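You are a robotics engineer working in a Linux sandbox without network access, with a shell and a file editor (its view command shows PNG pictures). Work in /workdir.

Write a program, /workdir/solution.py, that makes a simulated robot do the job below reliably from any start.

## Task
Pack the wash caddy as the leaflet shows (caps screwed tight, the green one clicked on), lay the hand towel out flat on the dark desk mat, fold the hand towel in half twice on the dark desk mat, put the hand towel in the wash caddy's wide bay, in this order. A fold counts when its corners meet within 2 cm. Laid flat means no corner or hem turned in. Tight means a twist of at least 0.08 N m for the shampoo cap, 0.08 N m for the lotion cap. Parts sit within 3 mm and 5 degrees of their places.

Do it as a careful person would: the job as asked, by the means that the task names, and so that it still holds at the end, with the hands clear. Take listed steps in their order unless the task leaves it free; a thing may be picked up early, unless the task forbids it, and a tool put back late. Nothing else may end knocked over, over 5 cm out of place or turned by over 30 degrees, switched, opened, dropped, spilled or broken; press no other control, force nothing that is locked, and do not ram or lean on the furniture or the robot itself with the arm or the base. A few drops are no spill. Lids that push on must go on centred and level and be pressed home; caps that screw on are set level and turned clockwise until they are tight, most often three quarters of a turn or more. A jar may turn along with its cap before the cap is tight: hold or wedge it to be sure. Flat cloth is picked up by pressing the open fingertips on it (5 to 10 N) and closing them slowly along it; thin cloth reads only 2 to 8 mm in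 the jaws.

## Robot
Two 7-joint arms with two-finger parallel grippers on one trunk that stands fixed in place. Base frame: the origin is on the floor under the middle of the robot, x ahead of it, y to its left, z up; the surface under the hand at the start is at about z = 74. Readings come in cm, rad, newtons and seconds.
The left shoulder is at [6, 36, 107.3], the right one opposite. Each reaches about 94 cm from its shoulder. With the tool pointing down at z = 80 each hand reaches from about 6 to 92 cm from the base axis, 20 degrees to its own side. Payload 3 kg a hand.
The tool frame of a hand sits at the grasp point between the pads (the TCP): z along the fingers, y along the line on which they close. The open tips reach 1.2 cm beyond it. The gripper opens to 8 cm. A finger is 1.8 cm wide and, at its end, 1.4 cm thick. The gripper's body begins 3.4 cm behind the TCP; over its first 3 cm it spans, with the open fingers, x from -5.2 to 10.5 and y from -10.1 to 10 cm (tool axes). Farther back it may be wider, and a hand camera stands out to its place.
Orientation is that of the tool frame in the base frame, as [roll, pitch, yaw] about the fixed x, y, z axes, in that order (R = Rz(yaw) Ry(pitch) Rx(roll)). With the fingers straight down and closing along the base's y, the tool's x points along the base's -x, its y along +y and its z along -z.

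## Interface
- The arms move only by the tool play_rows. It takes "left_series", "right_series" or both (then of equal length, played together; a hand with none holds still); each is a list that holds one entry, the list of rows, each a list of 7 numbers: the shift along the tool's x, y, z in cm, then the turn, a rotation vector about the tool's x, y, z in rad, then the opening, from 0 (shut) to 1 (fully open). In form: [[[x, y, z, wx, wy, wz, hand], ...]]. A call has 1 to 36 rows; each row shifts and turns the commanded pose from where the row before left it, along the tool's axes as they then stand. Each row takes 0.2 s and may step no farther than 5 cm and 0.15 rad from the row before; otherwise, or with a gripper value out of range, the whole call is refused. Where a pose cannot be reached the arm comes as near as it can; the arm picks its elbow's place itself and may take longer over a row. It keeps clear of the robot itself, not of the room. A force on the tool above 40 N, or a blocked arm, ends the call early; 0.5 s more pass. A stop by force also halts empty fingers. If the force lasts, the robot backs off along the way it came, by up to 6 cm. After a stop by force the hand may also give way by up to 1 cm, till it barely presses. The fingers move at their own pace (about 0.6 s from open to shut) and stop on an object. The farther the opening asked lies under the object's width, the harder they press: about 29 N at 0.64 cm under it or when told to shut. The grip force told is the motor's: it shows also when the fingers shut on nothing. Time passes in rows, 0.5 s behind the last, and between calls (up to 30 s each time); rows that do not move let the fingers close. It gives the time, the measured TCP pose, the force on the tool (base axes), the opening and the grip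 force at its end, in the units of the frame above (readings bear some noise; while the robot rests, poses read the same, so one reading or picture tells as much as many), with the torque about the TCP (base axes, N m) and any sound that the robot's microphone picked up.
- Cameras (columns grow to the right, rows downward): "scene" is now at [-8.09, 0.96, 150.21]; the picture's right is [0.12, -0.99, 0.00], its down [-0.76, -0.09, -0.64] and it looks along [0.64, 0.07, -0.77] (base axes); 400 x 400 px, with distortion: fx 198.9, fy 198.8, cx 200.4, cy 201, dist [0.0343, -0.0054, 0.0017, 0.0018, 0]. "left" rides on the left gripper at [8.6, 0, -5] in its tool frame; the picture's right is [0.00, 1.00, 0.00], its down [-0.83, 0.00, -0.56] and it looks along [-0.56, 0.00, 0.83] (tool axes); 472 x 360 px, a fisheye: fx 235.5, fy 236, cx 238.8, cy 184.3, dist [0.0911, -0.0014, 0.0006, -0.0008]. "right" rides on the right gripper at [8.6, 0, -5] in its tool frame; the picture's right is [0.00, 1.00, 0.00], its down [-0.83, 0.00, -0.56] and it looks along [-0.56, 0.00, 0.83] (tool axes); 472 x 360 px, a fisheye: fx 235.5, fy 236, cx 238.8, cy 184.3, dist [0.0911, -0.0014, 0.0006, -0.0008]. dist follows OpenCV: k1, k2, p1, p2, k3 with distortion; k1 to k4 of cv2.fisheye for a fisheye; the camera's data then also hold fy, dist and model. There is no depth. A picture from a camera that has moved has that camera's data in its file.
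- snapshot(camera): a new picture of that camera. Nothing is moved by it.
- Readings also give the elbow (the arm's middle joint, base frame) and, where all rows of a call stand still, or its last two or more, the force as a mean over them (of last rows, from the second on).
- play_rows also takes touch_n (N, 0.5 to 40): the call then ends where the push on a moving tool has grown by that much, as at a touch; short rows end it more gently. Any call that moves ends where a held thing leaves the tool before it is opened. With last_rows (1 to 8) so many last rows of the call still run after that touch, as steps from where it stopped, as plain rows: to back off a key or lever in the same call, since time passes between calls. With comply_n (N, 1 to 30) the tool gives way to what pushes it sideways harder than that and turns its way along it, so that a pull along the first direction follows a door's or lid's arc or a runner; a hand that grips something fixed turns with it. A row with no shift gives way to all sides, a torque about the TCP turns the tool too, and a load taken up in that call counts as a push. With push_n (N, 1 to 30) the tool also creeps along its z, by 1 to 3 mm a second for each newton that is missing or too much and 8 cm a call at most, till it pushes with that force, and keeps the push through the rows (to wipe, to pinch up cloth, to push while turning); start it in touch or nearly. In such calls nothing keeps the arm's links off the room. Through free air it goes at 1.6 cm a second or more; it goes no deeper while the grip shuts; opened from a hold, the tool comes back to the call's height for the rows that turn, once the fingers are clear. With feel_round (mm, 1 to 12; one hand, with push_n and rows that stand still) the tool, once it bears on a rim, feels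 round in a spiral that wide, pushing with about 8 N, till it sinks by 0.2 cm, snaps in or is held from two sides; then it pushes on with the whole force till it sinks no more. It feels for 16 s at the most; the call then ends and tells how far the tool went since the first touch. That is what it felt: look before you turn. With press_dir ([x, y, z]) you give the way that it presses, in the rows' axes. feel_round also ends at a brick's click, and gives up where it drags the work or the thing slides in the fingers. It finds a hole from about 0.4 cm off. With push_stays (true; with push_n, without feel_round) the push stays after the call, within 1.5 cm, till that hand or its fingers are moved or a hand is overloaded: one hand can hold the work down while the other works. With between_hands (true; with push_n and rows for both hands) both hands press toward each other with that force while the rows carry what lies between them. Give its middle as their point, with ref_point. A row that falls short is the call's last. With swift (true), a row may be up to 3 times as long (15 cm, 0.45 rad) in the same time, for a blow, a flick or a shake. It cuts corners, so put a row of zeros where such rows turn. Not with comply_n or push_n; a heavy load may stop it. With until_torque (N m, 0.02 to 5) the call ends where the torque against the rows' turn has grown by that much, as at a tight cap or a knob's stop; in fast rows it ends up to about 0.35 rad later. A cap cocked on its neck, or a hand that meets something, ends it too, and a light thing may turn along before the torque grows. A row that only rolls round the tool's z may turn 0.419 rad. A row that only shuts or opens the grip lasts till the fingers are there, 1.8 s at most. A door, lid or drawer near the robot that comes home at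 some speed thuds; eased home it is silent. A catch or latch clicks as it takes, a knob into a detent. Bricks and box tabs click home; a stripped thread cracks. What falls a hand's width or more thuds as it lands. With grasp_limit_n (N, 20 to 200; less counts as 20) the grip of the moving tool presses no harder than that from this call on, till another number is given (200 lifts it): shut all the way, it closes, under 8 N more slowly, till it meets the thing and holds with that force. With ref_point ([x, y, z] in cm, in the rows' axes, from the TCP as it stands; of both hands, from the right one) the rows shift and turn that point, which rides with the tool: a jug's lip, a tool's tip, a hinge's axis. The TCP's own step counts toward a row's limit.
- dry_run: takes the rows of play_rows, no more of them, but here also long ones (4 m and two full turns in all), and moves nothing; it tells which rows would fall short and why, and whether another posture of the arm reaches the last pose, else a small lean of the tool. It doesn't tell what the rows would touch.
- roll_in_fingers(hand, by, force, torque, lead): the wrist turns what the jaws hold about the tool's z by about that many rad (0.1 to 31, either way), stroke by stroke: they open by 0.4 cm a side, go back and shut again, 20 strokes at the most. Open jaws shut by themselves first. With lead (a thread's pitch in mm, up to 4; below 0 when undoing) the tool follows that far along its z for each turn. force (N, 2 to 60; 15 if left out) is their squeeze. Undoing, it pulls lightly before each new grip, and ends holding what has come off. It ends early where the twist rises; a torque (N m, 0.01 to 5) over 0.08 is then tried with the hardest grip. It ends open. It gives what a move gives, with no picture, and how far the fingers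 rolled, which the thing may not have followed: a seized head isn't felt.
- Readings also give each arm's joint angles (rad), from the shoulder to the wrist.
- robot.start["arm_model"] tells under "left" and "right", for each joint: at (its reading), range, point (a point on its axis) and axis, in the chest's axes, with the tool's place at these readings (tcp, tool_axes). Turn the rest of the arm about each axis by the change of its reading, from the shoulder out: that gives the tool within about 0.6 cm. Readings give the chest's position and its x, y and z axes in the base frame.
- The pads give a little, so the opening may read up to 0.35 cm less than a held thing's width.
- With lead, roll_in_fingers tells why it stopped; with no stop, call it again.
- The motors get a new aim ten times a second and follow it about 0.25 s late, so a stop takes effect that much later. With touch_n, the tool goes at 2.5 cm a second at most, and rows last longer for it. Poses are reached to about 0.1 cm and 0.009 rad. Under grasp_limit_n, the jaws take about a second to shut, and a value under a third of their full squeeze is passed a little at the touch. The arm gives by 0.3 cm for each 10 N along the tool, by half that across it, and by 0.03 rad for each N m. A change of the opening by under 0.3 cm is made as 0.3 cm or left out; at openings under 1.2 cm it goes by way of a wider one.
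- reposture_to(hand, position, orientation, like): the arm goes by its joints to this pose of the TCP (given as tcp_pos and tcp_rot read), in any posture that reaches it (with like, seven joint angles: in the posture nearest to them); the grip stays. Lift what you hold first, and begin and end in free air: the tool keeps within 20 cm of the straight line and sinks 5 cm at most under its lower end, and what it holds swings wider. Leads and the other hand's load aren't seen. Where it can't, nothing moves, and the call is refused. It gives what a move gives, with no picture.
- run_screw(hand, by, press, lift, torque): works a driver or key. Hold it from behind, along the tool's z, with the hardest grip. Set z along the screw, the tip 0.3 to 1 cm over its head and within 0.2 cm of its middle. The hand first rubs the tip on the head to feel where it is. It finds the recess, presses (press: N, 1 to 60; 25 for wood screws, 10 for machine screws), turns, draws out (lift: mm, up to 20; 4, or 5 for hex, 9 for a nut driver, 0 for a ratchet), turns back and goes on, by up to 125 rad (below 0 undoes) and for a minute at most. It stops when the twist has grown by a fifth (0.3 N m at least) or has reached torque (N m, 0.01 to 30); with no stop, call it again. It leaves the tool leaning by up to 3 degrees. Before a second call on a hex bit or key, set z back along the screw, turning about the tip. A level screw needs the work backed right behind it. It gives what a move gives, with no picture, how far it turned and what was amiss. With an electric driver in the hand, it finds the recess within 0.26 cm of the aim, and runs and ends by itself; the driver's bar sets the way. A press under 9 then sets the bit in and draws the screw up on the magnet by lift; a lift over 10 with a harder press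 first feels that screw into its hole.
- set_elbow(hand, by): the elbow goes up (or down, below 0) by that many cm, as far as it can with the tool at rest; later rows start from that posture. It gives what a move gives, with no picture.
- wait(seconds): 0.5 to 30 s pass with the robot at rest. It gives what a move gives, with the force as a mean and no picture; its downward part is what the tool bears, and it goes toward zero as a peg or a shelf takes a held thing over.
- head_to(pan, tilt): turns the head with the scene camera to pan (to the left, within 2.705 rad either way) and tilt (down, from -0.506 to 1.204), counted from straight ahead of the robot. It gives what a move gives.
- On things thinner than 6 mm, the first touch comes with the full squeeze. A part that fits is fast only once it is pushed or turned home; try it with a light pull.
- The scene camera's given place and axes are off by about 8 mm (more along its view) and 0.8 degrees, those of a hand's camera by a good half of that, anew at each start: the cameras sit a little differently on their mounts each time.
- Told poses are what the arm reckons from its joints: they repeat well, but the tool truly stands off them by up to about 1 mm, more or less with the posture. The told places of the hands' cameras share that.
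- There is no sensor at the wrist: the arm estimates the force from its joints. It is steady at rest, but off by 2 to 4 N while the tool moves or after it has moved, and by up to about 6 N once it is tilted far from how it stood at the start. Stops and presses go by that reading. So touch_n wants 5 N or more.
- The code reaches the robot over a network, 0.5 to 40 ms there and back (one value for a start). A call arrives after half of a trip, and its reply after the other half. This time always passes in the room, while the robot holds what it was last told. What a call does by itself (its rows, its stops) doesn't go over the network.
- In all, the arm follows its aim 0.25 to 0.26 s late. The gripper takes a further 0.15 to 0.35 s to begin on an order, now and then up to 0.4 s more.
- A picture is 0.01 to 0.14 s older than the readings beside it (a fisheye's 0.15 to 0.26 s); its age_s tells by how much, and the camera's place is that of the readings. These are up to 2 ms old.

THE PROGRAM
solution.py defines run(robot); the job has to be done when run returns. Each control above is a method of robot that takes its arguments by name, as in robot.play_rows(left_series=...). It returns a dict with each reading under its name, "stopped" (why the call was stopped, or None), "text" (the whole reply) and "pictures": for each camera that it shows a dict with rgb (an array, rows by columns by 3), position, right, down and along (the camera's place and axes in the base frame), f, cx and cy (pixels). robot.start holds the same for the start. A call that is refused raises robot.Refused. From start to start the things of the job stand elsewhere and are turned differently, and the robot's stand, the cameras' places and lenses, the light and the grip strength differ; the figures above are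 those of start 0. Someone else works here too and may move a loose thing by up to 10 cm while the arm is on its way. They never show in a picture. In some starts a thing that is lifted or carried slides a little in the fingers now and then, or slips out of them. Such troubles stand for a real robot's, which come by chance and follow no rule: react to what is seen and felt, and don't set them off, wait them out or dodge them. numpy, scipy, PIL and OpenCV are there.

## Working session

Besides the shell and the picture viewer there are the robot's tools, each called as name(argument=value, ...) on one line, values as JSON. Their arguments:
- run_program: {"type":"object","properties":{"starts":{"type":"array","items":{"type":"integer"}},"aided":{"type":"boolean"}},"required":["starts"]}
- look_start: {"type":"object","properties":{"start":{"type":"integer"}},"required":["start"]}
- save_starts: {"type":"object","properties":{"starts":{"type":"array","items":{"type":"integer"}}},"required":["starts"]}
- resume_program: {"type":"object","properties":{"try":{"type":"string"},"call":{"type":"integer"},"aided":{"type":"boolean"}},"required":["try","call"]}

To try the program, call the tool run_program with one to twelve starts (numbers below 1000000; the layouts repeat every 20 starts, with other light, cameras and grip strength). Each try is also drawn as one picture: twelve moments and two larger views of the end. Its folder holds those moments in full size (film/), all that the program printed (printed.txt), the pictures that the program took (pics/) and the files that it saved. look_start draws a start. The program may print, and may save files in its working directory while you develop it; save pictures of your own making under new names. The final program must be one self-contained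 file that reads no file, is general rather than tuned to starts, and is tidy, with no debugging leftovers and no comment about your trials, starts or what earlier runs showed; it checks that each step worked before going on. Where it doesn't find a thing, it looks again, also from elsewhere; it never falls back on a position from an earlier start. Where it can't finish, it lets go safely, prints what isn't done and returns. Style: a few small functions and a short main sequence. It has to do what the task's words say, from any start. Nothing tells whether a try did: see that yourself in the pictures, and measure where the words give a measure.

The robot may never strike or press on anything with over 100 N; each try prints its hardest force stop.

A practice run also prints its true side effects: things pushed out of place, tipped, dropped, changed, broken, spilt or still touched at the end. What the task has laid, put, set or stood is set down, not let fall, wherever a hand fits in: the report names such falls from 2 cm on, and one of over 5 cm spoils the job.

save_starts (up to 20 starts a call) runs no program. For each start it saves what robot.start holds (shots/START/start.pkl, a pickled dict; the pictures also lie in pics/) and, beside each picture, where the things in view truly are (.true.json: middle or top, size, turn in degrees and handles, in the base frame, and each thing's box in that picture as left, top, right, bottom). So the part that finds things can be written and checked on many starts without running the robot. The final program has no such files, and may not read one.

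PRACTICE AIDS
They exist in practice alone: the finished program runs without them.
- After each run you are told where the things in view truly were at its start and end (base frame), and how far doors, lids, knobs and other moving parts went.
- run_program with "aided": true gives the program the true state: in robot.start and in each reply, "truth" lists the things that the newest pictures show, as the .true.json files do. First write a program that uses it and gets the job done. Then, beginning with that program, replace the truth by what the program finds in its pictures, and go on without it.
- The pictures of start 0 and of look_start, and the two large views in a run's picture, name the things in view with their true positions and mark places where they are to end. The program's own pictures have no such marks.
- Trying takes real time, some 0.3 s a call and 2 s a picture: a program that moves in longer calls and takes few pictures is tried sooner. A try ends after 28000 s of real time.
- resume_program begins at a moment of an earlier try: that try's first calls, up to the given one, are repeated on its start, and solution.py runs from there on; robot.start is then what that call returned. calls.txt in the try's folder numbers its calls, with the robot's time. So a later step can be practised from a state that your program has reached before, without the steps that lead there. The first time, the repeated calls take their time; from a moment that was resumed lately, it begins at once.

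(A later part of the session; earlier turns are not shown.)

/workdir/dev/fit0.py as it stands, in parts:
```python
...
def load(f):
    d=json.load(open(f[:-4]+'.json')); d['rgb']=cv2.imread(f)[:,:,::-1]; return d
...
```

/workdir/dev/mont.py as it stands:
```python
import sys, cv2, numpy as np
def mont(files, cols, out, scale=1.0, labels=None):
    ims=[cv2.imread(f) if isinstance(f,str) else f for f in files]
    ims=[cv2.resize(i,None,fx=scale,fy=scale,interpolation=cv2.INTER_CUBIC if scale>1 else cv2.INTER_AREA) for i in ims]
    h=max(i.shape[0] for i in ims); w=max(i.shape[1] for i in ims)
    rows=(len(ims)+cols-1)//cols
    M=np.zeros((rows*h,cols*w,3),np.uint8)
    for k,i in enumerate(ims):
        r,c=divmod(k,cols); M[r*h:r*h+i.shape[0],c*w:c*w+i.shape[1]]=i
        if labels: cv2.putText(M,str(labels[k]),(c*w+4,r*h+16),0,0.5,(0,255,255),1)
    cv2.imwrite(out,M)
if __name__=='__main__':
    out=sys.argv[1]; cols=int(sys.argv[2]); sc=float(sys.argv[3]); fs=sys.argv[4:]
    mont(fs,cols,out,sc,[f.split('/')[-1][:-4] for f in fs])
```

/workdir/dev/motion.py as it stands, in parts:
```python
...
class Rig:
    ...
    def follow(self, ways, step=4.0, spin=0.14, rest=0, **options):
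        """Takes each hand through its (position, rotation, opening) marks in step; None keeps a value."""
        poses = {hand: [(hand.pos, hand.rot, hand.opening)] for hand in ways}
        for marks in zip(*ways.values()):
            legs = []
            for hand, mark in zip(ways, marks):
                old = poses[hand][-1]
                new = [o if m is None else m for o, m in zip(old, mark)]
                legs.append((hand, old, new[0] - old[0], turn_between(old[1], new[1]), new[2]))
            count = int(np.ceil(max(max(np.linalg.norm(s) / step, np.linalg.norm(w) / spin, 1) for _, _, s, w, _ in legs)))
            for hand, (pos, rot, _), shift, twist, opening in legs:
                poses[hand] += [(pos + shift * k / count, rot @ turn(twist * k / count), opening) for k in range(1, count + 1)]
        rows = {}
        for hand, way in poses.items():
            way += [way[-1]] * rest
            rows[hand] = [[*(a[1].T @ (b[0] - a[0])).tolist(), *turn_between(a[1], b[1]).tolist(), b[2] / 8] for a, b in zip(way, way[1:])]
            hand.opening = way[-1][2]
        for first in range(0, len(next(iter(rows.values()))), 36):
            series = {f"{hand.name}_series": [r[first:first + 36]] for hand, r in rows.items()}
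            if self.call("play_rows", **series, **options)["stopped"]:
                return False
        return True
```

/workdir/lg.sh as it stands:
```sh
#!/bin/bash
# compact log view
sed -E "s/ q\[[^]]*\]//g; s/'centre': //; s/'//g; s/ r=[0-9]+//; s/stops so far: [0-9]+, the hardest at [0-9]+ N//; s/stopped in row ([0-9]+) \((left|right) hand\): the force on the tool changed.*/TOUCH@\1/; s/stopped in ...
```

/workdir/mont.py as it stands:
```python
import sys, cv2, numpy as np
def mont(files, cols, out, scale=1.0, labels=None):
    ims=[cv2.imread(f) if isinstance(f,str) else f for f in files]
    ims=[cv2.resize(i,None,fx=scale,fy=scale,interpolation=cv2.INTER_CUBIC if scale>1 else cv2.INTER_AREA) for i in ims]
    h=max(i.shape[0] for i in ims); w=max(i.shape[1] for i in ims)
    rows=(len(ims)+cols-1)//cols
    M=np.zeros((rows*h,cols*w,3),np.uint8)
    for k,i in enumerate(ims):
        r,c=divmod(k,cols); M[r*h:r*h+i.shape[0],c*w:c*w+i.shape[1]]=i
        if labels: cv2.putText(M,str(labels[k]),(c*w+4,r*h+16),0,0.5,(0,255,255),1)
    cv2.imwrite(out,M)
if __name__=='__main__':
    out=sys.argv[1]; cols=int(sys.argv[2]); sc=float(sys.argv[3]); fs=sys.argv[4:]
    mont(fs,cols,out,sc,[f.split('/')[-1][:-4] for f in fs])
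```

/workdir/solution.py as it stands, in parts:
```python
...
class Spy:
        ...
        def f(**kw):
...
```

View /workdir/v/a.png

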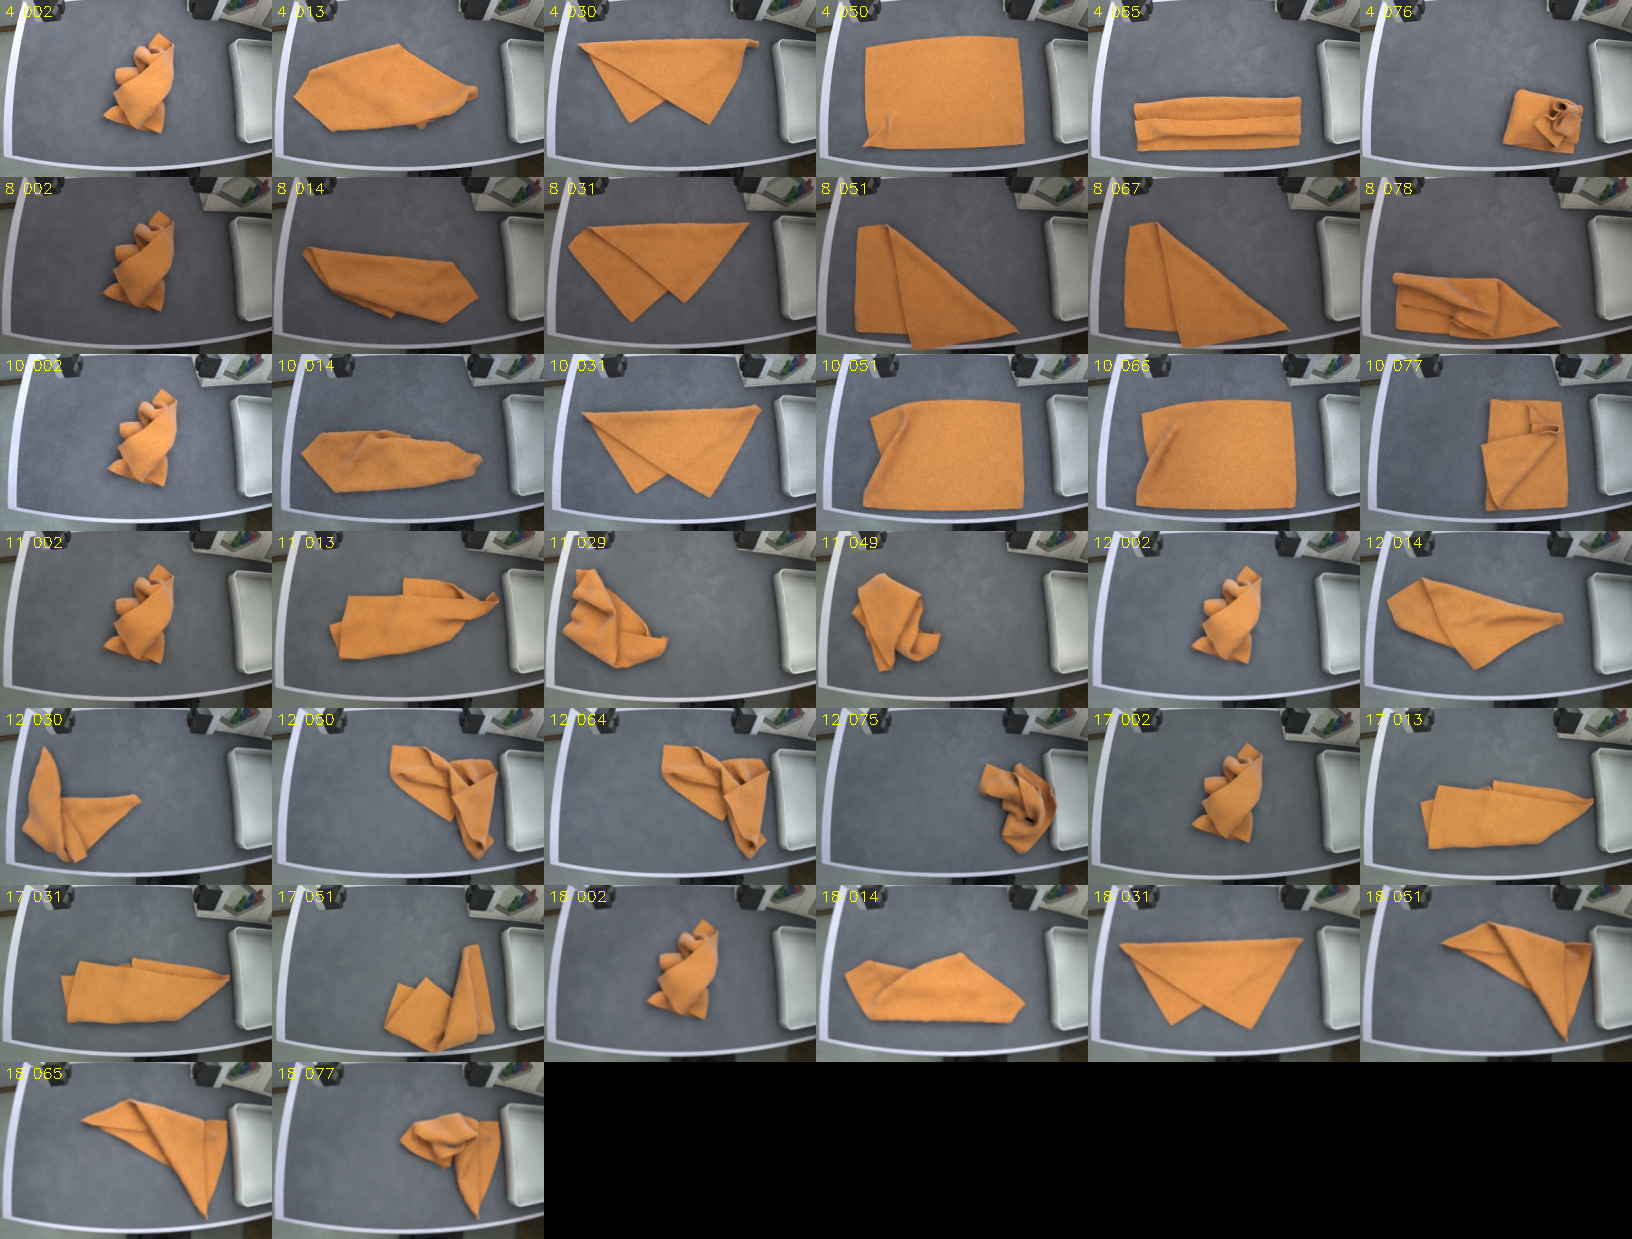

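```bash
cd /workdir; cat dev/fit0.py | head -120; python3 - <<'E'
import glob,cv2,json,numpy as np
from mont import mont
ims=[cv2.imread(f'shots/{i}/pics/000_scene.png')[130:270,90:330] for i in range(20)]
mont(ims,5,'v/a.png',1.38,list(range(20)))
import pickle; s=pickle.load(open('shots/0/start.pkl','rb')); print(s.keys()); print({k:v for k,v in s['pictures']['scene'].items() if k!='rgb'}); print(s['arm_model']['right'])
E
```

```text
import json, glob, sys, numpy as np, cv2
from scipy.spatial.transform import Rotation as Rot
from scipy.optimize import least_squares
from scipy.ndimage import map_coordinates
def load(f):
    d=json.load(open(f[:-4]+'.json')); d['rgb']=cv2.imread(f)[:,:,::-1]; return d
def cam(d,c):
    R=np.array([d['right'],d['down'],d['along']]).T
    u,s,vt=np.linalg.svd(R); R=u@vt
    return np.array(d['position'])+R@c[:3], R@Rot.from_rotvec(c[3:6]).as_matrix()
def proj(d,c,P):
    o,R=cam(d,c); X=(P-o)@R; r=np.hypot(X[:,0],X[:,1])+1e-9; t=np.arctan2(r,X[:,2]); k=d['dist']
    td=t*(1+k[0]*t**2+k[1]*t**4+k[2]*t**6+k[3]*t**8)
    return np.c_[d['f']*td*X[:,0]/r+d['cx'],d['fy']*td*X[:,1]/r+d['cy']], X
def ring(half,rad,z,n=6):
    out=[]
    for q,(sx,sy) in enumerate([(1,1),(-1,1),(-1,-1),(1,-1)]):
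        for a in np.linspace(0,np.pi/2,n)+q*np.pi/2:
            out.append([sx*(half-rad)+rad*np.cos(a),sy*(half-rad)+rad*np.sin(a),z])
    return np.array(out)
def score(rgb,col):
    f=rgb.astype(np.float32); r,g,b=f[...,0],f[...,1],f[...,2]
    return {'pink':r-g,'blue':b-0.5*(r+g),'green':g-0.5*(r+b)}[col]
names=['bh','bhalf','bev','shalf','sz','cr','mr','mh','neck','ch','gh']
d0=np.array([8.6,1.8,0.35,2.3,78.8,1.45,1.45,8.6,1.15,2.0,3.6])
def solids(kind,col,D):
    bh,bhalf,bev,shalf,sz,cr,mr,mh,neck,ch,gh=D
    if kind=='bottle':
        h=mh if col=='green' else bh
        return [np.r_[ring(bhalf,bev,74.6),ring(bhalf,bev,74.4+h-bev),ring(bhalf-0.3*bev,bev*0.7,74.4+h-0.3*bev),ring(bhalf-bev,0.02,74.4+h)], np.r_[ring(neck,neck,74.4+h,9),ring(neck,neck,84.3,9)]]
    if kind=='socket': return [np.r_[ring(shalf,0.01,74.6,2),ring(shalf,0.01,sz,2)]]
    r,h=(mr,gh) if col=='green' else (cr,ch)
    return [np.r_[ring(r,r,74.4,9),ring(r,r,74.4+h,9)]]
objs=[('bottle','pink',45,-27.8),('bottle','blue',62,-27.8),('bottle','green',53.5,-27.8),('cap','pink',53.5,-34.5),('cap','blue',45,-34.5),('cap','green',62,-34.5),('socket','green',45,-16.7),('socket','blue',53.5,-16.7),('socket','pink',62,-16.7)]
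fs=sorted(glob.glob('runs/003_start0/pics/*right.png'))[1:]
V=[load(f) for k,f in enumerate(fs) if k not in (1,6)]
x=np.r_[np.zeros(6),d0,np.array([o[2:] for o in objs]).ravel()]
def world(x):
    D=x[6:6+len(d0)]; xy=x[6+len(d0):].reshape(-1,2)
    return [(k,s+np.r_[xy[k],0]) for k,o in enumerate(objs) for s in solids(o[0],o[1],D)]
for w in (9,6,4,3,2.5,2.5):
    W=world(x); obs=[]
    for vi,d in enumerate(V):
        S={c:cv2.GaussianBlur(score(d['rgb'],c),(0,0),0.7) for c in('pink','blue','green')}
        H=[]
        for k,P in W:
            uv,X=proj(d,x[:6],P); h=cv2.convexHull((X[:,:2]/X[:,2:]).astype(np.float32),returnPoints=False)[:,0]; H.append((h,uv,X[:,2].mean()))
        for si,(k,P) in enumerate(W):
            h,uv,z=H[si]; cen=uv.mean(0)
            for i,j in zip(h,np.roll(h,-1)):
                L=np.linalg.norm(uv[j]-uv[i])
                if L<1.2: continue
                n=int(max(1,L/2.5)); nrm=np.array([uv[j,1]-uv[i,1],uv[i,0]-uv[j,0]])/L
                if nrm@(uv[i]-cen)<0:nrm=-nrm
                for t in (np.arange(n)+.5)/n:
                    p=P[i]*(1-t)+P[j]*t; q=proj(d,x[:6],p[None])[0][0]
                    if objs[k][0]=='socket' and p[2]<77: continue
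                    if objs[k][0]=='bottle' and (p[2]>84.1 or p[2]<75): continue
                    if not(5<q[0]<467 and 5<q[1]<355): continue
                    if q[1]>250 and (q[0]<165 or q[0]>315): continue
                    if any(sj!=si and (H[sj][2]<z or objs[W[sj][0]][1]==objs[k][1]) and cv2.pointPolygonTest(H[sj][1][H[sj][0]].astype(np.float32),tuple(map(float,q)),True)>-2 for sj in range(len(W))): continue
                    s=np.arange(-w-1,w+1.01,0.25); pts=q+s[:,None]*nrm
                    pr=map_coordinates(S[objs[k][1]],[pts[:,1],pts[:,0]],order=1); g=pr[:-8]-pr[8:]; m=g.argmax()
                    if g[m]<8 or m==0 or m==len(g)-1: continue
                    lo,hi=max(m-4,0),min(m+5,len(g)); ww=np.maximum(g[lo:hi]-0.7*g[m],0); e=(ww*s[4:-4][lo:hi]).sum()/ww.sum()
                    obs.append((vi,si,i,j,t,*nrm,*(q+e*nrm)))
    O=np.array(obs); I=O[:,:4].astype(int)
    def res(x):
        W=world(x); A=np.array([W[s][1][i] for _,s,i,_ in I]); B=np.array([W[s][1][j] for _,s,_,j in I]); P=A*(1-O[:,4:5])+B*O[:,4:5]; r=np.zeros(len(O))
        for vi,d in enumerate(V):
            m=I[:,0]==vi; r[m]=((proj(d,x[:6],P[m])[0]-O[m,7:9])*O[m,5:7]).sum(1)
        return np.r_[r,x[:3]/0.5,x[3:6]/0.01,(x[6:6+len(d0)]-d0)/0.3]
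    x=least_squares(res,x,loss='cauchy',f_scale=max(0.5,w/5),max_nfev=30,x_scale="jac").x; r=res(x)
    print(w,len(O),np.median(abs(r)).round(3),x[:6].round(4))
print(dict(zip(names,x[6:6+len(d0)].round(2).tolist()))); print(np.c_[x[6+len(d0):].reshape(-1,2),x[6+len(d0):].reshape(-1,2)-np.array([o[2:] for o in objs])].round(2))
print([np.median(abs(r[:len(O)][I[:,0]==v])).round(2) for v in range(len(V))])
from mont import mont
ims=[]
for vi in (2,4):
    d=V[vi]; im=cv2.resize(np.ascontiguousarray(d['rgb'][:,:,::-1]),None,fx=3,fy=3,interpolation=cv2.INTER_CUBIC)
    for k,P in world(x):
        uv,X=proj(d,x[:6],P); h=cv2.convexHull((X[:,:2]/X[:,2:]).astype(np.float32),returnPoints=False)[:,0]
        cv2.polylines(im,[((uv[h]+.5)*3*16-8).astype(np.int32)],True,(0,255,255),1,shift=4)
    ims.append(cv2.rotate(im,cv2.ROTATE_180)[150:1050,200:1150])
mont(ims,2,'v/a.png')
dict_keys(['stopped', 'text', 't', 'left_tcp_pos', 'left_tcp_rot', 'left_ft_force', 'left_moment', 'left_finger_gap', 'left_grip_force', 'left_joint angles', 'left_elbow', 'right_tcp_pos', 'right_tcp_rot', 'right_ft_force', 'right_moment', 'right_finger_gap', 'right_grip_force', 'right_joint angles', 'right_elbow', 'chest position', 'chest axes', 'head pan, tilt', 'pictures', 'arm_model'])
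{'position': array([ -8.09,   0.96, 150.21]), 'right': array([ 0.1153, -0.9933,  0.    ]), 'down': array([-0.7616, -0.0884, -0.642 ]), 'along': array([ 0.6377,  0.074 , -0.7667]), 'f': 198.9, 'cx': 200.4, 'cy': 201.0, 'fy': 198.8, 'dist': array([ 0.0343, -0.0054,  0.0017,  0.0018,  0.    ]), 'model': 'radial', 'age_s': 0.064}
{'at': [0.2625, 0.1206, 0.08639, 1.94133, -0.01169, 1.08106, 0.35343], 'range': [[-2.86234, 2.86234], [-1.72788, 1.72788], [-2.86234, 2.86234], [0.10472, 3.03687], [-2.86234, 2.86234], [-0.57596, 3.12414], [-3.64774, 2.07694]], 'point': [[6.0, -36.0, 0.0], [6.0, -36.0, 0.0], [9.67, -35.01, 31.37], [17.36, -32.21, 30.38], [52.82, -19.22, 19.57], [52.82, -19.22, 19.57], [61.06, -16.18, 8.86]], 'axis': [[0.0, 0.0, 1.0], [-0.2595, 0.9657, 0.0], [0.1161, 0.0312, 0.9927], [-0.3412, 0.9399, 0.0104], [0.8274, 0.3055, -0.4712], [-0.3464, 0.9381, 0.0001], [-0.0008, -0.0002, -1.0]], 'slides': [False, False, False, False, False, False, False], 'tcp': [61.06, -16.18, -1.14], 'tool_axes': [[-1.0, -0.0003, 0.0008], [-0.0003, 1.0, -0.0002], [-0.0008, -0.0002, -1.0]]}
```

View /workdir/v/a.png

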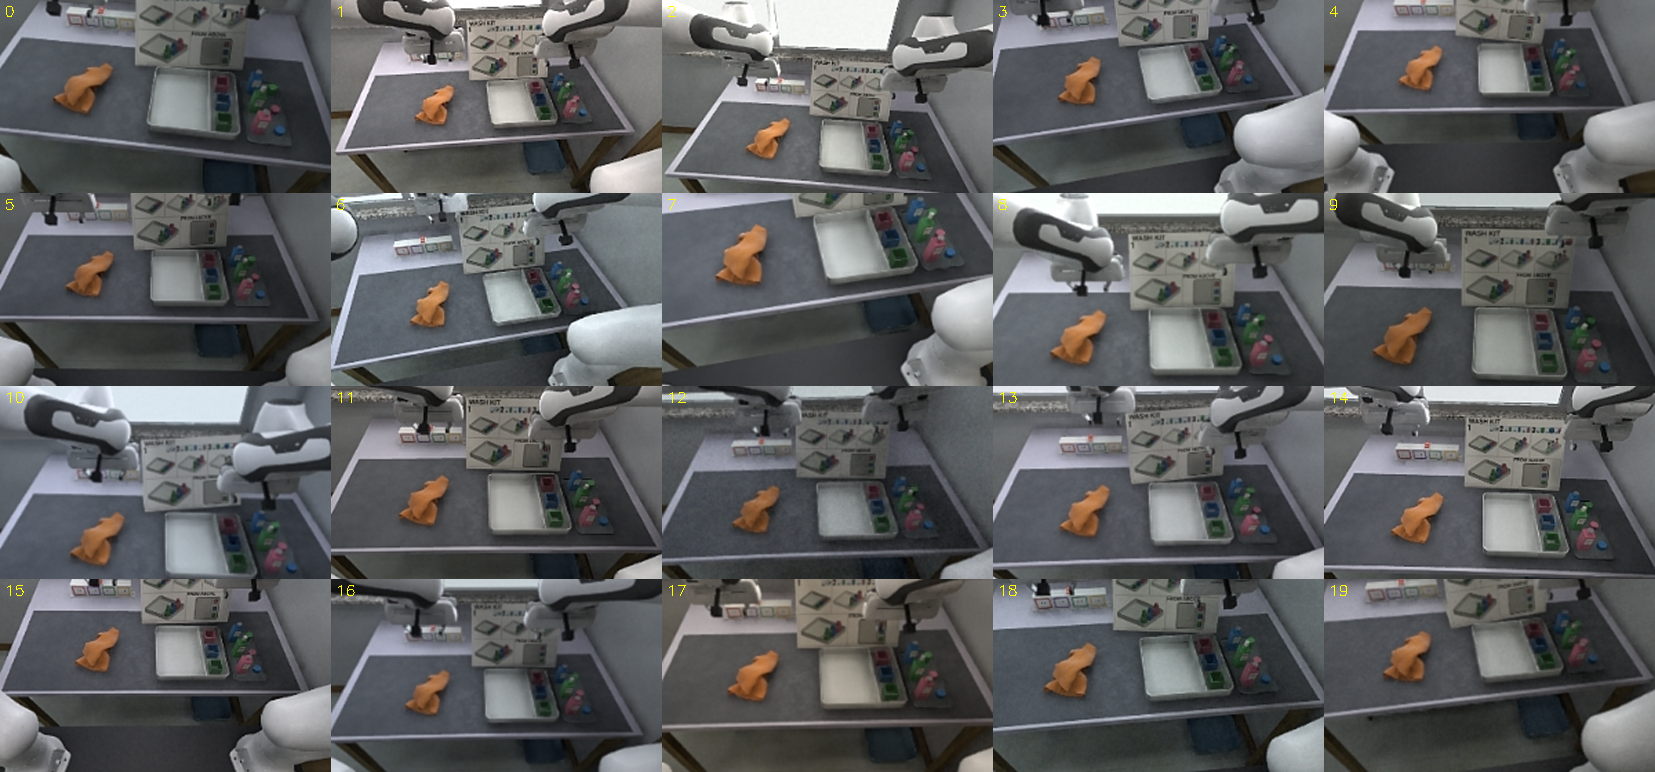

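```bash
cd /workdir; sed -n 1,36p dev/e3.py | cut -c1-230; cut -c1-250 runs/004_start9/log.txt | sed -E "s/ r=[0-9]+//; s/stops so far.*//" | sed -n '18,75p'
```

```text
def show(rig, names, cam='scene'):
    rig.robot.snapshot(camera=cam)
    for n in names:
        t = rig.robot.truth[n]; log('TRUE', n, {k: v for k, v in t.items() if k in ('centre', 'yaw', 'tilt', 'own_corners', 'lies_open', 'top_z')})
def kit(rig):
    T = rig.robot.truth; h = rig.right; c = np.array(T['wash caddy']['centre'])
    sock = {'shampoo': c[:2] + [8.2, -9.75], 'lotion': c[:2] + [0, -9.75], 'mist': c[:2] + [-8.2, -9.75]}
    for n, z in (('shampoo', 82.0), ('mist', 83.0), ('lotion', 82.2)):
        R = down(0, 0.25); show(rig, [n + ' bottle'])
        b = np.array(T[n + ' bottle']['centre'])
        h.go(at(b, 89), R, 6.0, rest=2); show(rig, [n + ' bottle'], 'right')
        b = np.array(T[n + ' bottle']['centre'])
        h.go(at(b, 89), R); h.go_exactly(at(b, z), R); h.go(opening=0, rest=3); show(rig, [n + ' bottle'], 'right')
        h.go(at(b, z + 5.3), R, step=2, rest=2); show(rig, [n + ' bottle'], 'right')
        s = sock[n]; lane = (b[1] + s[1]) / 2
        rig.follow({h: [(at([b[0], lane], z + 5.3), R, None), (at([s[0], lane], z + 5.3), R, None), (at(s, z + 5.3), R, None)]}, step=3)
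        h.go_exactly(at(s, z + 5), R); show(rig, [n + ' bottle'], 'right')
        h.go(at(s, z - 0.5), R, step=1, touch_n=6); h.go(opening=5.5, rest=3); h.go(at(s, 89), R, rest=2); show(rig, [n + ' bottle'], 'right')
    for n, z in (('shampoo', 76.1), ('lotion', 76.1), ('mist', 77.0)):
        R = down(0, 0); show(rig, [n + ' cap'])
        b = np.array(T[n + ' cap']['centre'])
        rig.follow({h: [(at([max(b[0], 39), b[1]], 89), R, 5.5), (at(b, 80), R, 5.5)]}, rest=2); show(rig, [n + ' cap'], 'right')
        b = np.array(T[n + ' cap']['centre'])
        h.go_exactly(at(b, z), R); h.go(opening=0, rest=3); show(rig, [n + ' cap', n + ' bottle'], 'right')
        s = np.array(T[n + ' bottle']['centre']); top = 86.2 if n == 'mist' else 84.6
        R2 = R
        rig.follow({h: [(at(b, 79), R, None), (at([max(b[0], 39), b[1]], 89), R, None), (at([max(s[0], 39), s[1] - 5], top + z - 74.4 + 1), R, None), (at(s, top + z - 74.4 + 1), R, None)]}, step=3)
        h.go_exactly(at(s, top + z - 74.4 + 0.4), R); show(rig, [n + ' cap', n + ' bottle'], 'right')
        h.go(at(s, 83 + z - 74.4), R, step=0.4, touch_n=6); show(rig, [n + ' cap', n + ' bottle'], 'right')
        if n == 'mist':
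            h.go(rest=12, push_n=25); show(rig, [n + ' cap', n + ' bottle'], 'right')
        else:
            for k in range(2):
                rig.call('roll_in_fingers', hand='right', by=12, force=20, torque=0.15, lead=3); show(rig, [n + ' cap', n + ' bottle'], 'right')
            h.opening = h.gap
        h.go(opening=5.5, rest=3); h.go(at([max(s[0], 39), s[1]], 91), R, rest=2); show(rig, [n + ' cap', n + ' bottle'], 'right')
  #14 snap right
TRUE shampoo bottle {'centre': [51.7, -21.7, 84.4], 'yaw': -90.0, 'tilt': 0}
  #15 t=15.0  {'touch_n': 6} r:p[51.73, -21.79, 82.19] F[-1.8, -0.6, 0.0] g3.59 q[0.2, 0.4, 0.1, 2.3, 0.0, 0.7, 0.2] stopped in row 6 (right hand): the force on the tool changed by as much as was asked; the commanded pose now lies on the row's l
  #16 t=16.7   r:p[51.73, -21.79, 82.18] F[-1.8, -0.2, -0.3] g5.47 q[0.2, 0.4, 0.1, 2.3, 0.0, 0.7, 0.2]
  #17 t=18.0   r:p[51.59, -21.66, 89.0] F[-0.9, 1.7, -0.5] g5.47 q[0.2, 0.2, 0.1, 2.3, 0.1, 0.9, 0.3]
  #18 snap right
TRUE shampoo bottle {'centre': [51.7, -21.7, 79.6], 'yaw': -90.0, 'tilt': 0}
  #19 snap scene
TRUE mist bottle {'centre': [43.5, -32.8, 80.2], 'yaw': -90.0, 'tilt': 0}
  #20 t=19.8   r:p[43.55, -32.82, 88.98] F[-2.5, 1.3, 1.3] g5.98 q[0.1, -0.0, 0.0, 2.6, 0.0, 0.8, 0.1]
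  #21 snap right
TRUE mist bottle {'centre': [43.5, -32.8, 80.2], 'yaw': -90.0, 'tilt': 0}
  #22 t=20.5   r:p[43.56, -32.8, 88.97] F[-2.6, 1.4, 1.2] g5.98 q[0.1, -0.0, 0.0, 2.6, 0.0, 0.8, 0.1]
  #23 t=21.5   r:p[43.47, -32.8, 83.05] F[-2.4, 0.2, 1.3] g5.98 q[0.1, 0.1, 0.0, 2.6, 0.0, 0.6, 0.1]
  #24 t=23.4   r:p[43.46, -32.82, 82.97] F[-2.0, 2.7, 1.7] g3.56 q[0.1, 0.1, 0.0, 2.6, 0.0, 0.6, 0.1]
  #25 snap right
TRUE mist bottle {'centre': [43.5, -32.8, 80.2], 'yaw': -90.0, 'tilt': 0}
  #26 t=24.9   r:p[43.5, -32.81, 88.39] F[-1.3, 1.7, -0.7] g3.56 q[0.1, -0.0, 0.0, 2.6, 0.0, 0.8, 0.1]
  #27 snap right
TRUE mist bottle {'centre': [43.5, -32.8, 85.6], 'yaw': -89.0, 'tilt': 0}
  #28 t=26.9   r:p[35.35, -21.74, 88.27] F[-1.1, 0.3, -2.4] g3.56 q[0.2, -0.2, 0.2, 2.8, 0.2, 0.7, 0.3]
  #29 t=27.6   r:p[35.34, -21.71, 88.02] F[-1.4, 1.0, 1.0] g3.56 q[0.2, -0.2, 0.2, 2.8, 0.2, 0.7, 0.3]
  #30 t=28.3   r:p[35.21, -21.71, 87.96] F[-1.8, 1.1, 0.2] g3.56 q[0.2, -0.2, 0.2, 2.8, 0.2, 0.7, 0.3]
  #31 t=29.0   r:p[35.36, -21.8, 87.98] F[-3.1, 1.0, -0.5] g3.56 q[0.2, -0.2, 0.2, 2.8, 0.2, 0.7, 0.3]
  #32 t=29.7   r:p[35.27, -21.77, 88.0] F[-1.9, 1.5, 0.9] g3.56 q[0.2, -0.2, 0.2, 2.8, 0.2, 0.7, 0.3]
  #33 snap right
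TRUE mist bottle {'centre': [35.3, -21.7, 85.2], 'yaw': -90.0, 'tilt': 0}
  #34 t=32.5  {'touch_n': 6} r:p[35.32, -21.81, 83.2] F[-2.0, 0.3, 2.1] g3.56 q[0.2, 0.0, 0.2, 2.8, 0.2, 0.6, 0.3] stopped in row 6 (right hand): the force on the tool changed by as much as was asked; the commanded pose now lies on the row's lin
  #35 t=34.3   r:p[35.32, -21.81, 83.21] F[-2.0, 0.8, 0.9] g5.45 q[0.2, 0.0, 0.2, 2.8, 0.2, 0.6, 0.3]
  #36 t=35.6   r:p[35.31, -21.72, 88.97] F[-4.2, 1.1, 0.0] g5.45 q[0.2, -0.2, 0.2, 2.8, 0.2, 0.8, 0.3]
  #37 snap right
TRUE mist bottle {'centre': [35.3, -21.9, 80.4], 'yaw': -90.0, 'tilt': 0}
  #38 snap scene
TRUE lotion bottle {'centre': [52.0, -32.8, 79.4], 'yaw': -90.0, 'tilt': 0}
  #39 t=37.7   r:p[51.97, -32.76, 89.0] F[-3.4, 1.8, -0.4] g5.96 q[0.0, 0.2, 0.0, 2.3, 0.0, 0.9, 0.1]
  #40 snap right
TRUE lotion bottle {'centre': [52.0, -32.8, 79.4], 'yaw': -90.0, 'tilt': 0}
  #41 t=38.4   r:p[51.96, -32.77, 88.99] F[-3.5, 1.7, -0.4] g5.96 q[0.0, 0.2, 0.0, 2.3, 0.0, 0.9, 0.1]
  #42 t=39.3   r:p[52.06, -32.91, 82.24] F[-3.2, 1.9, 2.0] g5.96 q[0.0, 0.3, 0.0, 2.3, 0.0, 0.7, 0.1]
  #43 t=40.0   r:p[52.04, -32.79, 82.19] F[-0.9, 0.9, 1.0] g5.96 q[0.0, 0.3, 0.0, 2.3, 0.0, 0.7, 0.1]
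  #44 t=42.0   r:p[52.04, -32.77, 82.19] F[-0.8, 1.0, 1.0] g3.59 q[0.0, 0.3, 0.0, 2.3, 0.0, 0.7, 0.1]
  #45 snap right
TRUE lotion bottle {'centre': [52.0, -32.7, 79.4], 'yaw': -90.0, 'tilt': 0}
  #46 t=43.5   r:p[51.92, -32.78, 87.45] F[-0.9, 0.5, -1.7] g3.59 q[0.0, 0.2, 0.0, 2.4, 0.0, 0.8, 0.1]
  #47 snap right
TRUE lotion bottle {'centre': [51.9, -32.7, 84.7], 'yaw': -90.0, 'tilt': 1}
  #48 t=45.4   r:p[43.44, -21.76, 87.57] F[-0.5, 1.4, -1.2] g3.59 q[0.2, 0.0, 0.2, 2.6, 0.1, 0.8, 0.3]
  #49 t=46.1   r:p[43.54, -21.77, 87.18] F[0.3, 1.1, 1.6] g3.59 q[0.2, 0.1, 0.2, 2.6, 0.1, 0.8, 0.3]
  #50 snap right
TRUE lotion bottle {'centre': [43.5, -21.7, 84.4], 'yaw': -90.0, 'tilt': 0}
  #51 t=48.9  {'touch_n': 6} r:p[43.53, -21.76, 82.41] F[-2.5, -0.2, 1.2] g3.59 q[0.2, 0.2, 0.2, 2.6, 0.1, 0.6, 0.3] stopped in row 6 (right hand): the force on the tool changed by as much as was asked; the commanded pose now lies on the row's 
  #52 t=50.4   r:p[43.53, -21.75, 82.41] F[-2.9, 0.0, 0.7] g5.47 q[0.2, 0.2, 0.2, 2.6, 0.1, 0.6, 0.3]
  #53 t=51.7   r:p[43.54, -21.75, 89.0] F[-2.9, 0.4, -0.2] g5.47 q[0.2, 0.0, 0.2, 2.6, 0.1, 0.8, 0.3]
  #54 snap right
TRUE lotion bottle {'centre': [43.5, -21.7, 79.6], 'yaw': -90.0, 'tilt': 0}
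  #55 snap scene
TRUE shampoo cap {'centre': [43.5, -39.5, 75.4], 'yaw': -90.0, 'tilt': 0}
  #56 t=54.3   r:p[43.5, -39.5, 79.94] F[0.2, 0.5, 1.1] g5.47 q[-0.0, 0.2, -0.1, 2.8, 0.1, 0.2, -0.2]
```

```bash
cd /workdir; ./lg.sh runs/004_start6/log.txt | cut -c1-420 | sed -n '72,150p' | grep -v snap | sed -E 's/, ?yaw/ yaw/'
```

```text
 #55 t=51.0 {touch_n: 6} r:p[43.51,-36.75,82.42] F[2.1,-0.5,-0.6] g3.57 TOUCH@6
 #56 t=52.7 r:p[43.51,-36.75,82.42] F[2.0,-0.2,-1.0] g5.48
 #57 t=54.0 r:p[43.46,-36.75,88.97] F[2.0,0.4,-2.2] g5.48
TRUE lotion bottle {[43.4,-36.7,79.6] yaw: -90.0,tilt: 0}
TRUE shampoo cap {[43.5,-54.5,75.4] yaw: -90.0,tilt: 0}
 #60 t=56.6 r:p[43.55,-54.46,79.99] F[1.0,-0.7,-1.8] g5.48
TRUE shampoo cap {[43.5,-54.5,75.4] yaw: -90.0,tilt: 0}
 #62 t=57.6 r:p[43.47,-54.48,76.44] F[1.3,0.1,-1.0] g5.48 OVERLOAD@1
 #63 t=58.3 r:p[43.46,-54.5,76.41] F[0.0,3.0,7.9] g5.45 
 #64 t=59.0 r:p[43.49,-54.51,76.35] F[-2.8,3.8,15.2] g5.42 
 #65 t=59.7 r:p[43.5,-54.53,76.36] F[-5.4,4.5,21.5] g5.42 
 #66 t=60.4 r:p[43.52,-54.54,76.35] F[-7.5,3.4,28.8] g5.45 
 #67 t=62.1 r:p[43.82,-54.92,76.42] F[0.1,-5.3,24.8] g2.81 
TRUE shampoo cap {[43.9,-54.9,75.4] yaw: -90.0,tilt: 0}
TRUE shampoo bottle {[51.8,-36.8,79.6] yaw: -90.0,tilt: 0}
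 #69 t=65.3 r:p[51.51,-36.52,86.46] F[1.8,-2.6,-2.0] g2.81 
 #70 t=66.0 r:p[51.77,-36.85,86.71] F[0.5,0.4,-2.2] g2.81 
TRUE shampoo cap {[51.8,-36.8,85.8] yaw: -90.0,tilt: 1}
TRUE shampoo bottle {[52.3,-34.6,79.6] yaw: -86.0,tilt: 0}
 #72 t=67.0 {touch_n: 6} r:p[51.8,-36.83,86.58] F[1.5,-0.5,-0.5] g2.81 TOUCH@2
TRUE shampoo cap {[51.8,-36.8,85.6] yaw: -90.0,tilt: 1}
TRUE shampoo bottle {[52.3,-34.6,79.6] yaw: -86.0,tilt: 0}
 #74 t=89.0 roll_in_fingers {by: 12,force: 20,torque: 0.15,lead: 3} r:p[51.8,-36.75,86.19] F[1.7,0.3,-1.1] g0.0 fingers rolled: 1.745 strokes: 2 stopped: the grip shut on nothing
TRUE shampoo cap {[51.0,-38.4,79.0] yaw: -179.0,tilt: 149}
TRUE shampoo bottle {[52.3,-34.6,79.6] yaw: -86.0,tilt: 0}
 #76 t=91.0 roll_in_fingers {by: 12,force: 20,torque: 0.15,lead: 3} r:p[51.8,-36.75,86.19] F[1.8,0.3,-1.1] g0.0 fingers rolled: 0.0 strokes: 0 stopped: the jaws are shut,and hold nothing
TRUE shampoo cap {[51.0,-38.4,79.0] yaw: -179.0,tilt: 149}
TRUE shampoo bottle {[52.3,-34.6,79.6] yaw: -86.0,tilt: 0}
 #78 t=93.0 r:p[51.8,-36.75,86.19] F[1.8,0.3,-1.2] g5.54 
 #79 t=95.9 r:p[51.77,-36.75,91.05] F[1.1,0.4,-2.2] g5.54 
TRUE shampoo cap {[51.0,-38.4,79.0] yaw: -179.0,tilt: 149}
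TRUE shampoo bottle {[52.3,-34.6,79.6] yaw: -86.0,tilt: 0}
TRUE lotion cap {[35.0,-53.2,75.4] yaw: -90.0,tilt: 0}
 #82 t=98.6 r:p[35.0,-53.19,79.95] F[1.6,-0.2,-0.8] g5.54 
TRUE lotion cap {[35.0,-53.2,75.4] yaw: -90.0,tilt: 0}
 #84 t=99.7 r:p[35.02,-53.16,76.44] F[0.6,0.3,-1.4] g5.54 OVERLOAD@1
 #85 t=100.4 r:p[34.99,-53.18,76.39] F[-0.1,1.2,8.1] g5.51 
 #86 t=101.1 r:p[34.98,-53.18,76.35] F[-1.8,1.7,14.4] g5.51 
 #87 t=101.8 r:p[35.0,-53.21,76.35] F[-3.2,4.2,23.3] g5.48 
 #88 t=102.5 r:p[35.02,-53.23,76.36] F[-5.4,3.7,29.3] g5.48 
 #89 t=104.2 r:p[35.27,-53.64,76.37] F[-1.3,-4.4,26.1] g2.81 
TRUE lotion cap {[35.2,-53.6,75.4] yaw: -90.0,tilt: 1}
TRUE lotion bottle {[44.0,-35.3,79.6] yaw: -86.0,tilt: 0}
 #91 t=107.2 r:p[43.9,-35.17,86.53] F[2.2,-2.6,-0.6] g2.81 
 #92 t=107.9 r:p[43.92,-35.22,86.74] F[1.5,-0.5,-2.2] g2.81 
 #93 t=108.6 r:p[44.03,-35.35,86.72] F[1.1,1.4,-1.9] g2.81 
TRUE lotion cap {[44.0,-35.4,85.7] yaw: -90.0,tilt: 1}
TRUE lotion bottle {[44.0,-35.0,79.6] yaw: -85.0,tilt: 0}
 #95 t=109.5 {touch_n: 6} r:p[44.02,-35.34,86.56] F[1.0,-0.7,-2.4] g2.81 TOUCH@2
TRUE lotion cap {[44.0,-35.3,85.6] yaw: -90.0,tilt: 1}
TRUE lotion bottle {[44.0,-35.0,79.6] yaw: -85.0,tilt: 0}
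 #97 t=167.9 roll_in_fingers {by: 12,force: 20,torque: 0.15,lead: 3} r:p[43.88,-34.96,86.28] F[0.8,1.2,-0.3] g4.41 fingers rolled: 12.008 strokes: 6
TRUE lotion cap {[44.3,-35.1,84.1] yaw: -72.0,tilt: 0}
TRUE lotion bottle {[44.3,-35.1,79.6] yaw: -85.0,tilt: 0}
 #99 t=184.3 roll_in_fingers {by: 12,force: 20,torque: 0.15,lead: 3} r:p[43.92,-35.01,86.13] F[1.3,-0.1,-1.1] g4.23 fingers rolled: 1.518 strokes: 3 stopped: the twist at the wrist rose to the torque asked for
TRUE lotion cap {[44.1,-35.2,84.0] yaw: 170.0,tilt: 0}
TRUE lotion bottle {[44.1,-35.2,79.6] yaw: -86.0,tilt: 0}
 #101 t=185.8 r:p[43.91,-35.01,86.13] F[1.3,-0.2,-1.1] g5.54 
 #102 t=187.7 r:p[44.01,-35.29,90.95] F[1.5,0.2,-1.9] g5.54 
TRUE lotion cap {[44.1,-35.2,84.0] yaw: 170.0,tilt: 0}
TRUE lotion bottle {[44.1,-35.2,79.6] yaw: -86.0,tilt: 0}
```

```bash
cd /workdir; cat > dev/base.py <<'E'
"""Packs the wash caddy, then spreads the hand towel, folds it twice and lays it in the wide bay.

Lengths are in cm, in the base frame. A pose is [x, y, z, yaw, lean x, lean y]: the fingers point
down, the hand camera looks along yaw, and the wrist leans that many rad along x and y.
"""
from collections import namedtuple
from itertools import combinations, product

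import cv2
import numpy as np
from scipy.ndimage import gaussian_filter, map_coordinates, uniform_filter
from scipy.optimize import least_squares
from scipy.spatial.transform import Rotation

TABLE = 74.0
TIP = 1.2  # the fingertips reach this far beyond the TCP
FINGERS_DOWN = np.diag([-1.0, 1.0, -1.0])


class Trouble(Exception):
    """A step did not go as planned."""


# ---------------------------------------------------------------- geometry

def turn(vector):
    return Rotation.from_rotvec(vector).as_matrix()


def norm(v):
    return np.linalg.norm(v, axis=-1)


def unit(v):
    return v / (np.linalg.norm(v, axis=-1, keepdims=True) + 1e-9)


def heading(v):
    return np.arctan2(v[1], v[0])


def toward(angle):
    return np.array([np.cos(angle), np.sin(angle)])


def left_of(v):
    return np.stack([-v[..., 1], v[..., 0]], axis=-1)


def wrap(angle, period=2 * np.pi):
    return (angle + period / 2) % period - period / 2


def level(xy, z):
    return np.concatenate([xy, np.full(np.shape(xy)[:-1] + (1,), z)], axis=-1)


def pose(xy, z, yaw=0.0, lean=(0.0, 0.0)):
    return np.array([xy[0], xy[1], z, yaw, lean[0], lean[1]], float)


def shifted(p, xy=(0.0, 0.0), z=0.0):
    return p + pose(xy, z)


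def tool_axes(p):
    return turn([-p[5], p[4], 0]) @ turn([0, 0, p[3]]) @ FINGERS_DOWN


# ---------------------------------------------------------------- motion

class Hand:
    def __init__(self, rig, name):
        self.rig, self.name = rig, name
        self.opening = min(self.gap, 8.0)
        self.mount = np.zeros(6)  # how far its camera sits and is turned from where it is told to be
        model = rig.robot.start["arm_model"][name]
        self.shoulder = np.add(rig.state["chest position"], model["point"][0])
        self.yaw_range = -np.array(model["range"][6][::-1])

    @property
    def gap(self):
        return self.rig.state[f"{self.name}_finger_gap"]

    @property
    def pose(self):
        position = self.rig.state[f"{self.name}_tcp_pos"]
        axes = Rotation.from_euler("xyz", self.rig.state[f"{self.name}_tcp_rot"]).as_matrix()
        lean = -unit(axes[:2, 2]) * np.arccos(np.clip(-axes[2, 2], -1, 1))
        yaw = heading(-(turn([lean[1], -lean[0], 0]) @ axes)[:, 0])
        middle = np.mean(self.yaws(position))
        return pose(position, position[2], middle + wrap(yaw - middle), lean)

    def yaws(self, xy):
        """The least and the greatest yaw that the wrist allows over xy."""
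        return heading(xy[:2] - self.shoulder[:2]) + self.yaw_range + [0.25, -0.25]

    def reaches(self, p):
        along = tool_axes(p)[:, 2]
        flange = p[:3] - 21.0 * along - self.shoulder
        wrist = np.hypot(flange @ along, norm(np.cross(flange, along)) - 8.8)
        low, high = self.yaws(p)
        return 22.3 < wrist < 70.3 and low <= p[3] <= high

    def eased(self, p):
        """Pose p, turned and leant just enough to be within reach."""
        p = pose(p, p[2], np.clip(p[3], *self.yaws(p)), p[4:])
        outward = unit(p[:2] - self.shoulder[:2])
        tries = (p + pose((0, 0), 0, 0, by * outward) for by in sorted(np.linspace(-0.6, 0.6, 25), key=abs))
        return next((q for q in tries if self.reaches(q)), p)

    def go(self, *poses, **options):
        self.rig.go({self: poses or [self.pose]}, **options)

    def settle(self, p):
        for _ in range(4):
            self.go(p, step=2.0)
            if np.abs(self.pose - p).max() < 0.05:
                return

    def touch(self, z):
        """Goes down until it touches something, to z at the most; gives the height it came to."""
        p = self.pose
        self.go(shifted(p, z=z - p[2]), step=0.5, touch_n=6)
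        return self.pose[2]

    def grip(self, opening):
        self.go(opening=opening, rest=2)

    def look(self, *poses, **options):
        self.go(*poses, rest=2, **options)
        return View(self.rig.picture(self.name), self.mount)


class Rig:
    def __init__(self, robot):
        self.robot, self.state = robot, robot.start
        self.left, self.right = Hand(self, "left"), Hand(self, "right")

    def call(self, control, **arguments):
        try:
            self.state = getattr(self.robot, control)(**arguments)
        except self.robot.Refused as refusal:
            raise Trouble(f"{control} was refused: {refusal}") from None
        return self.state

    def picture(self, camera):
        return self.robot.snapshot(camera=camera)["pictures"][camera]

    def go(self, ways, opening=None, step=4.0, rest=0, **options):
        """Takes the hands through their poses together. opening is one width, or one for each pose."""
        marks = np.array([[hand.pose, *way] for hand, way in ways.items()])
        legs = np.diff(marks, axis=1)
        counts = np.maximum(norm(legs[..., :3]) / step, norm(legs[..., 3:]) / 0.13).max(axis=0)
        counts = np.ceil(np.maximum(counts, 1)).astype(int)
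        series = {}
        for hand, mark in zip(ways, marks):
            path = [mark[0], *np.vstack([np.linspace(a, b, n + 1)[1:] for a, b, n in zip(mark, mark[1:], counts)])]
            widths = list(np.repeat(np.broadcast_to(hand.opening if opening is None else opening, len(counts)), counts))
            hand.opening = widths[-1]
            path, widths = path + path[-1:] * rest, widths + widths[-1:] * rest
            series[f"{hand.name}_series"] = [row(a, b, width) for a, b, width in zip(path, path[1:], widths)]
        for first in range(0, counts.sum() + rest, 36):
            reply = self.call("play_rows", **{name: [rows[first:first + 36]] for name, rows in series.items()}, **options)
            if reply["stopped"] and "touch_n" in options:
                return
            if reply["stopped"] or "out of reach" in reply["text"]:
                raise Trouble(reply["stopped"] or "a pose was out of reach")


def row(a, b, opening):
    axes = tool_axes(a)
    twist = Rotation.from_matrix(axes.T @ tool_axes(b)).as_rotvec()
    return [*(axes.T @ (b[:3] - a[:3])).tolist(), *twist.tolist(), float(opening) / 8]


# ---------------------------------------------------------------- pictures

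HUES = {"pink": 342, "green": 125, "blue": 210, "orange": 27}
CONTRASTS = {"pink": (1, -1, 0), "green": (-0.5, 1, -0.5), "blue": (-0.5, -0.5, 1), "orange": (1, 0, -1)}


class View:
    """A picture, freed of its colour cast, with the camera that took it."""

    def __init__(self, picture, mount=np.zeros(6)):
        self.camera, self.mount = picture, mount
        self.axes = Rotation.from_matrix(np.transpose([picture[k] for k in ("right", "down", "along")])).as_matrix()
        rgb = picture["rgb"].astype(np.float32) + 1
        tint = (rgb / rgb.mean(axis=2, keepdims=True)).reshape(-1, 3)
        greyish = np.ptp(tint, axis=1) < max(0.4, np.percentile(np.ptp(tint, axis=1), 20))
        self.rgb = rgb / np.median(tint[greyish], axis=0)
        self.hsv = cv2.cvtColor(cv2.GaussianBlur(self.rgb, (0, 0), 0.8), cv2.COLOR_RGB2HSV)

    def rays(self, points, mount=None):
        mount = self.mount if mount is None else mount
        return ((points - self.camera["position"]) @ self.axes - mount[:3]) @ turn(mount[3:])

    def project(self, points, mount=None):
        rays, camera = self.rays(points, mount), self.camera
        angle = np.arctan2(norm(rays[..., :2]), rays[..., 2])[..., None]
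        if camera["model"] == "fisheye":
            spread, terms = angle, camera["dist"]
        else:
            spread, terms = np.tan(np.minimum(angle, 1.1)), camera["dist"][:2]
        spread = spread * np.polyval([*terms[::-1], 1], spread ** 2)
        return unit(rays[..., :2]) * spread * [camera["f"], camera["fy"]] + [camera["cx"], camera["cy"]]

    def mask(self, colour):
        hue, saturation, value = np.moveaxis(self.hsv, 2, 0)
        return ((np.abs(wrap(hue - HUES[colour], 360)) < 24) & (saturation > 0.27) & (saturation * value > 12)).astype(np.float32)

    def contrast(self, colour):
        return cv2.GaussianBlur(self.rgb @ np.float32(CONTRASTS[colour]), (0, 0), 0.7)

    def at(self, image, points):
        """The image's values where the points show; NaN outside the picture."""
        return sample(image, self.project(points))


def sample(image, pixels):
    return map_coordinates(image, [pixels[..., 1], pixels[..., 0]], order=1, cval=np.nan)
E
cat > dev/off.py <<'E'
import json, glob, pickle, sys
sys.path.insert(0,'/workdir')
from mont import mont
def load(f):
    d=json.load(open(f[:-4]+'.json')); d={k:(np.array(v) if isinstance(v,list) else v) for k,v in d.items()}; d['rgb']=cv2.imread(f)[:,:,::-1].copy(); return d
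def truth(i,cam='scene'): return {t['name']:t for t in json.load(open(f'/workdir/shots/{i%20}/pics/000_{cam}.true.json'))['things']}
E
cat > ev.sh <<'E'
#!/bin/bash
# ev.sh mod1 mod2 ... < script : runs script with the dev modules (and off.py) loaded
cd /workdir; (for m in "$@" off; do cat dev/$m.py; echo; done; cat) > /tmp/ev.py; python3 /tmp/ev.py
E
chmod +x ev.sh; ./ev.sh base <<'E'
s=pickle.load(open('shots/0/start.pkl','rb')); print(s['arm_model']['left']['range'][6], s['arm_model']['left']['point'][0])
ims=[]
COL={'pink':(200,120,255),'green':(0,220,0),'blue':(255,120,0),'orange':(0,140,255)}
for i in (0,2,6,12,14,17,18,9):
  for cam in ('scene','right'):
    v=View(load(f'shots/{i}/pics/000_{cam}.png')); im=(np.clip(v.rgb,0,255)[:,:,::-1]*0.6).astype(np.uint8)
    for c in COL: im[v.mask(c)>0]=COL[c]
    ims.append(cv2.resize(im[110:290,80:330],None,fx=1.6,fy=1.6) if cam=='scene' else cv2.resize(cv2.rotate(im,cv2.ROTATE_180),None,fx=0.84,fy=0.84))
mont(ims,4,'v/a.png')
E
```

```text
[-3.64774, 2.07694] [6.0, 36.0, 0.0]
```

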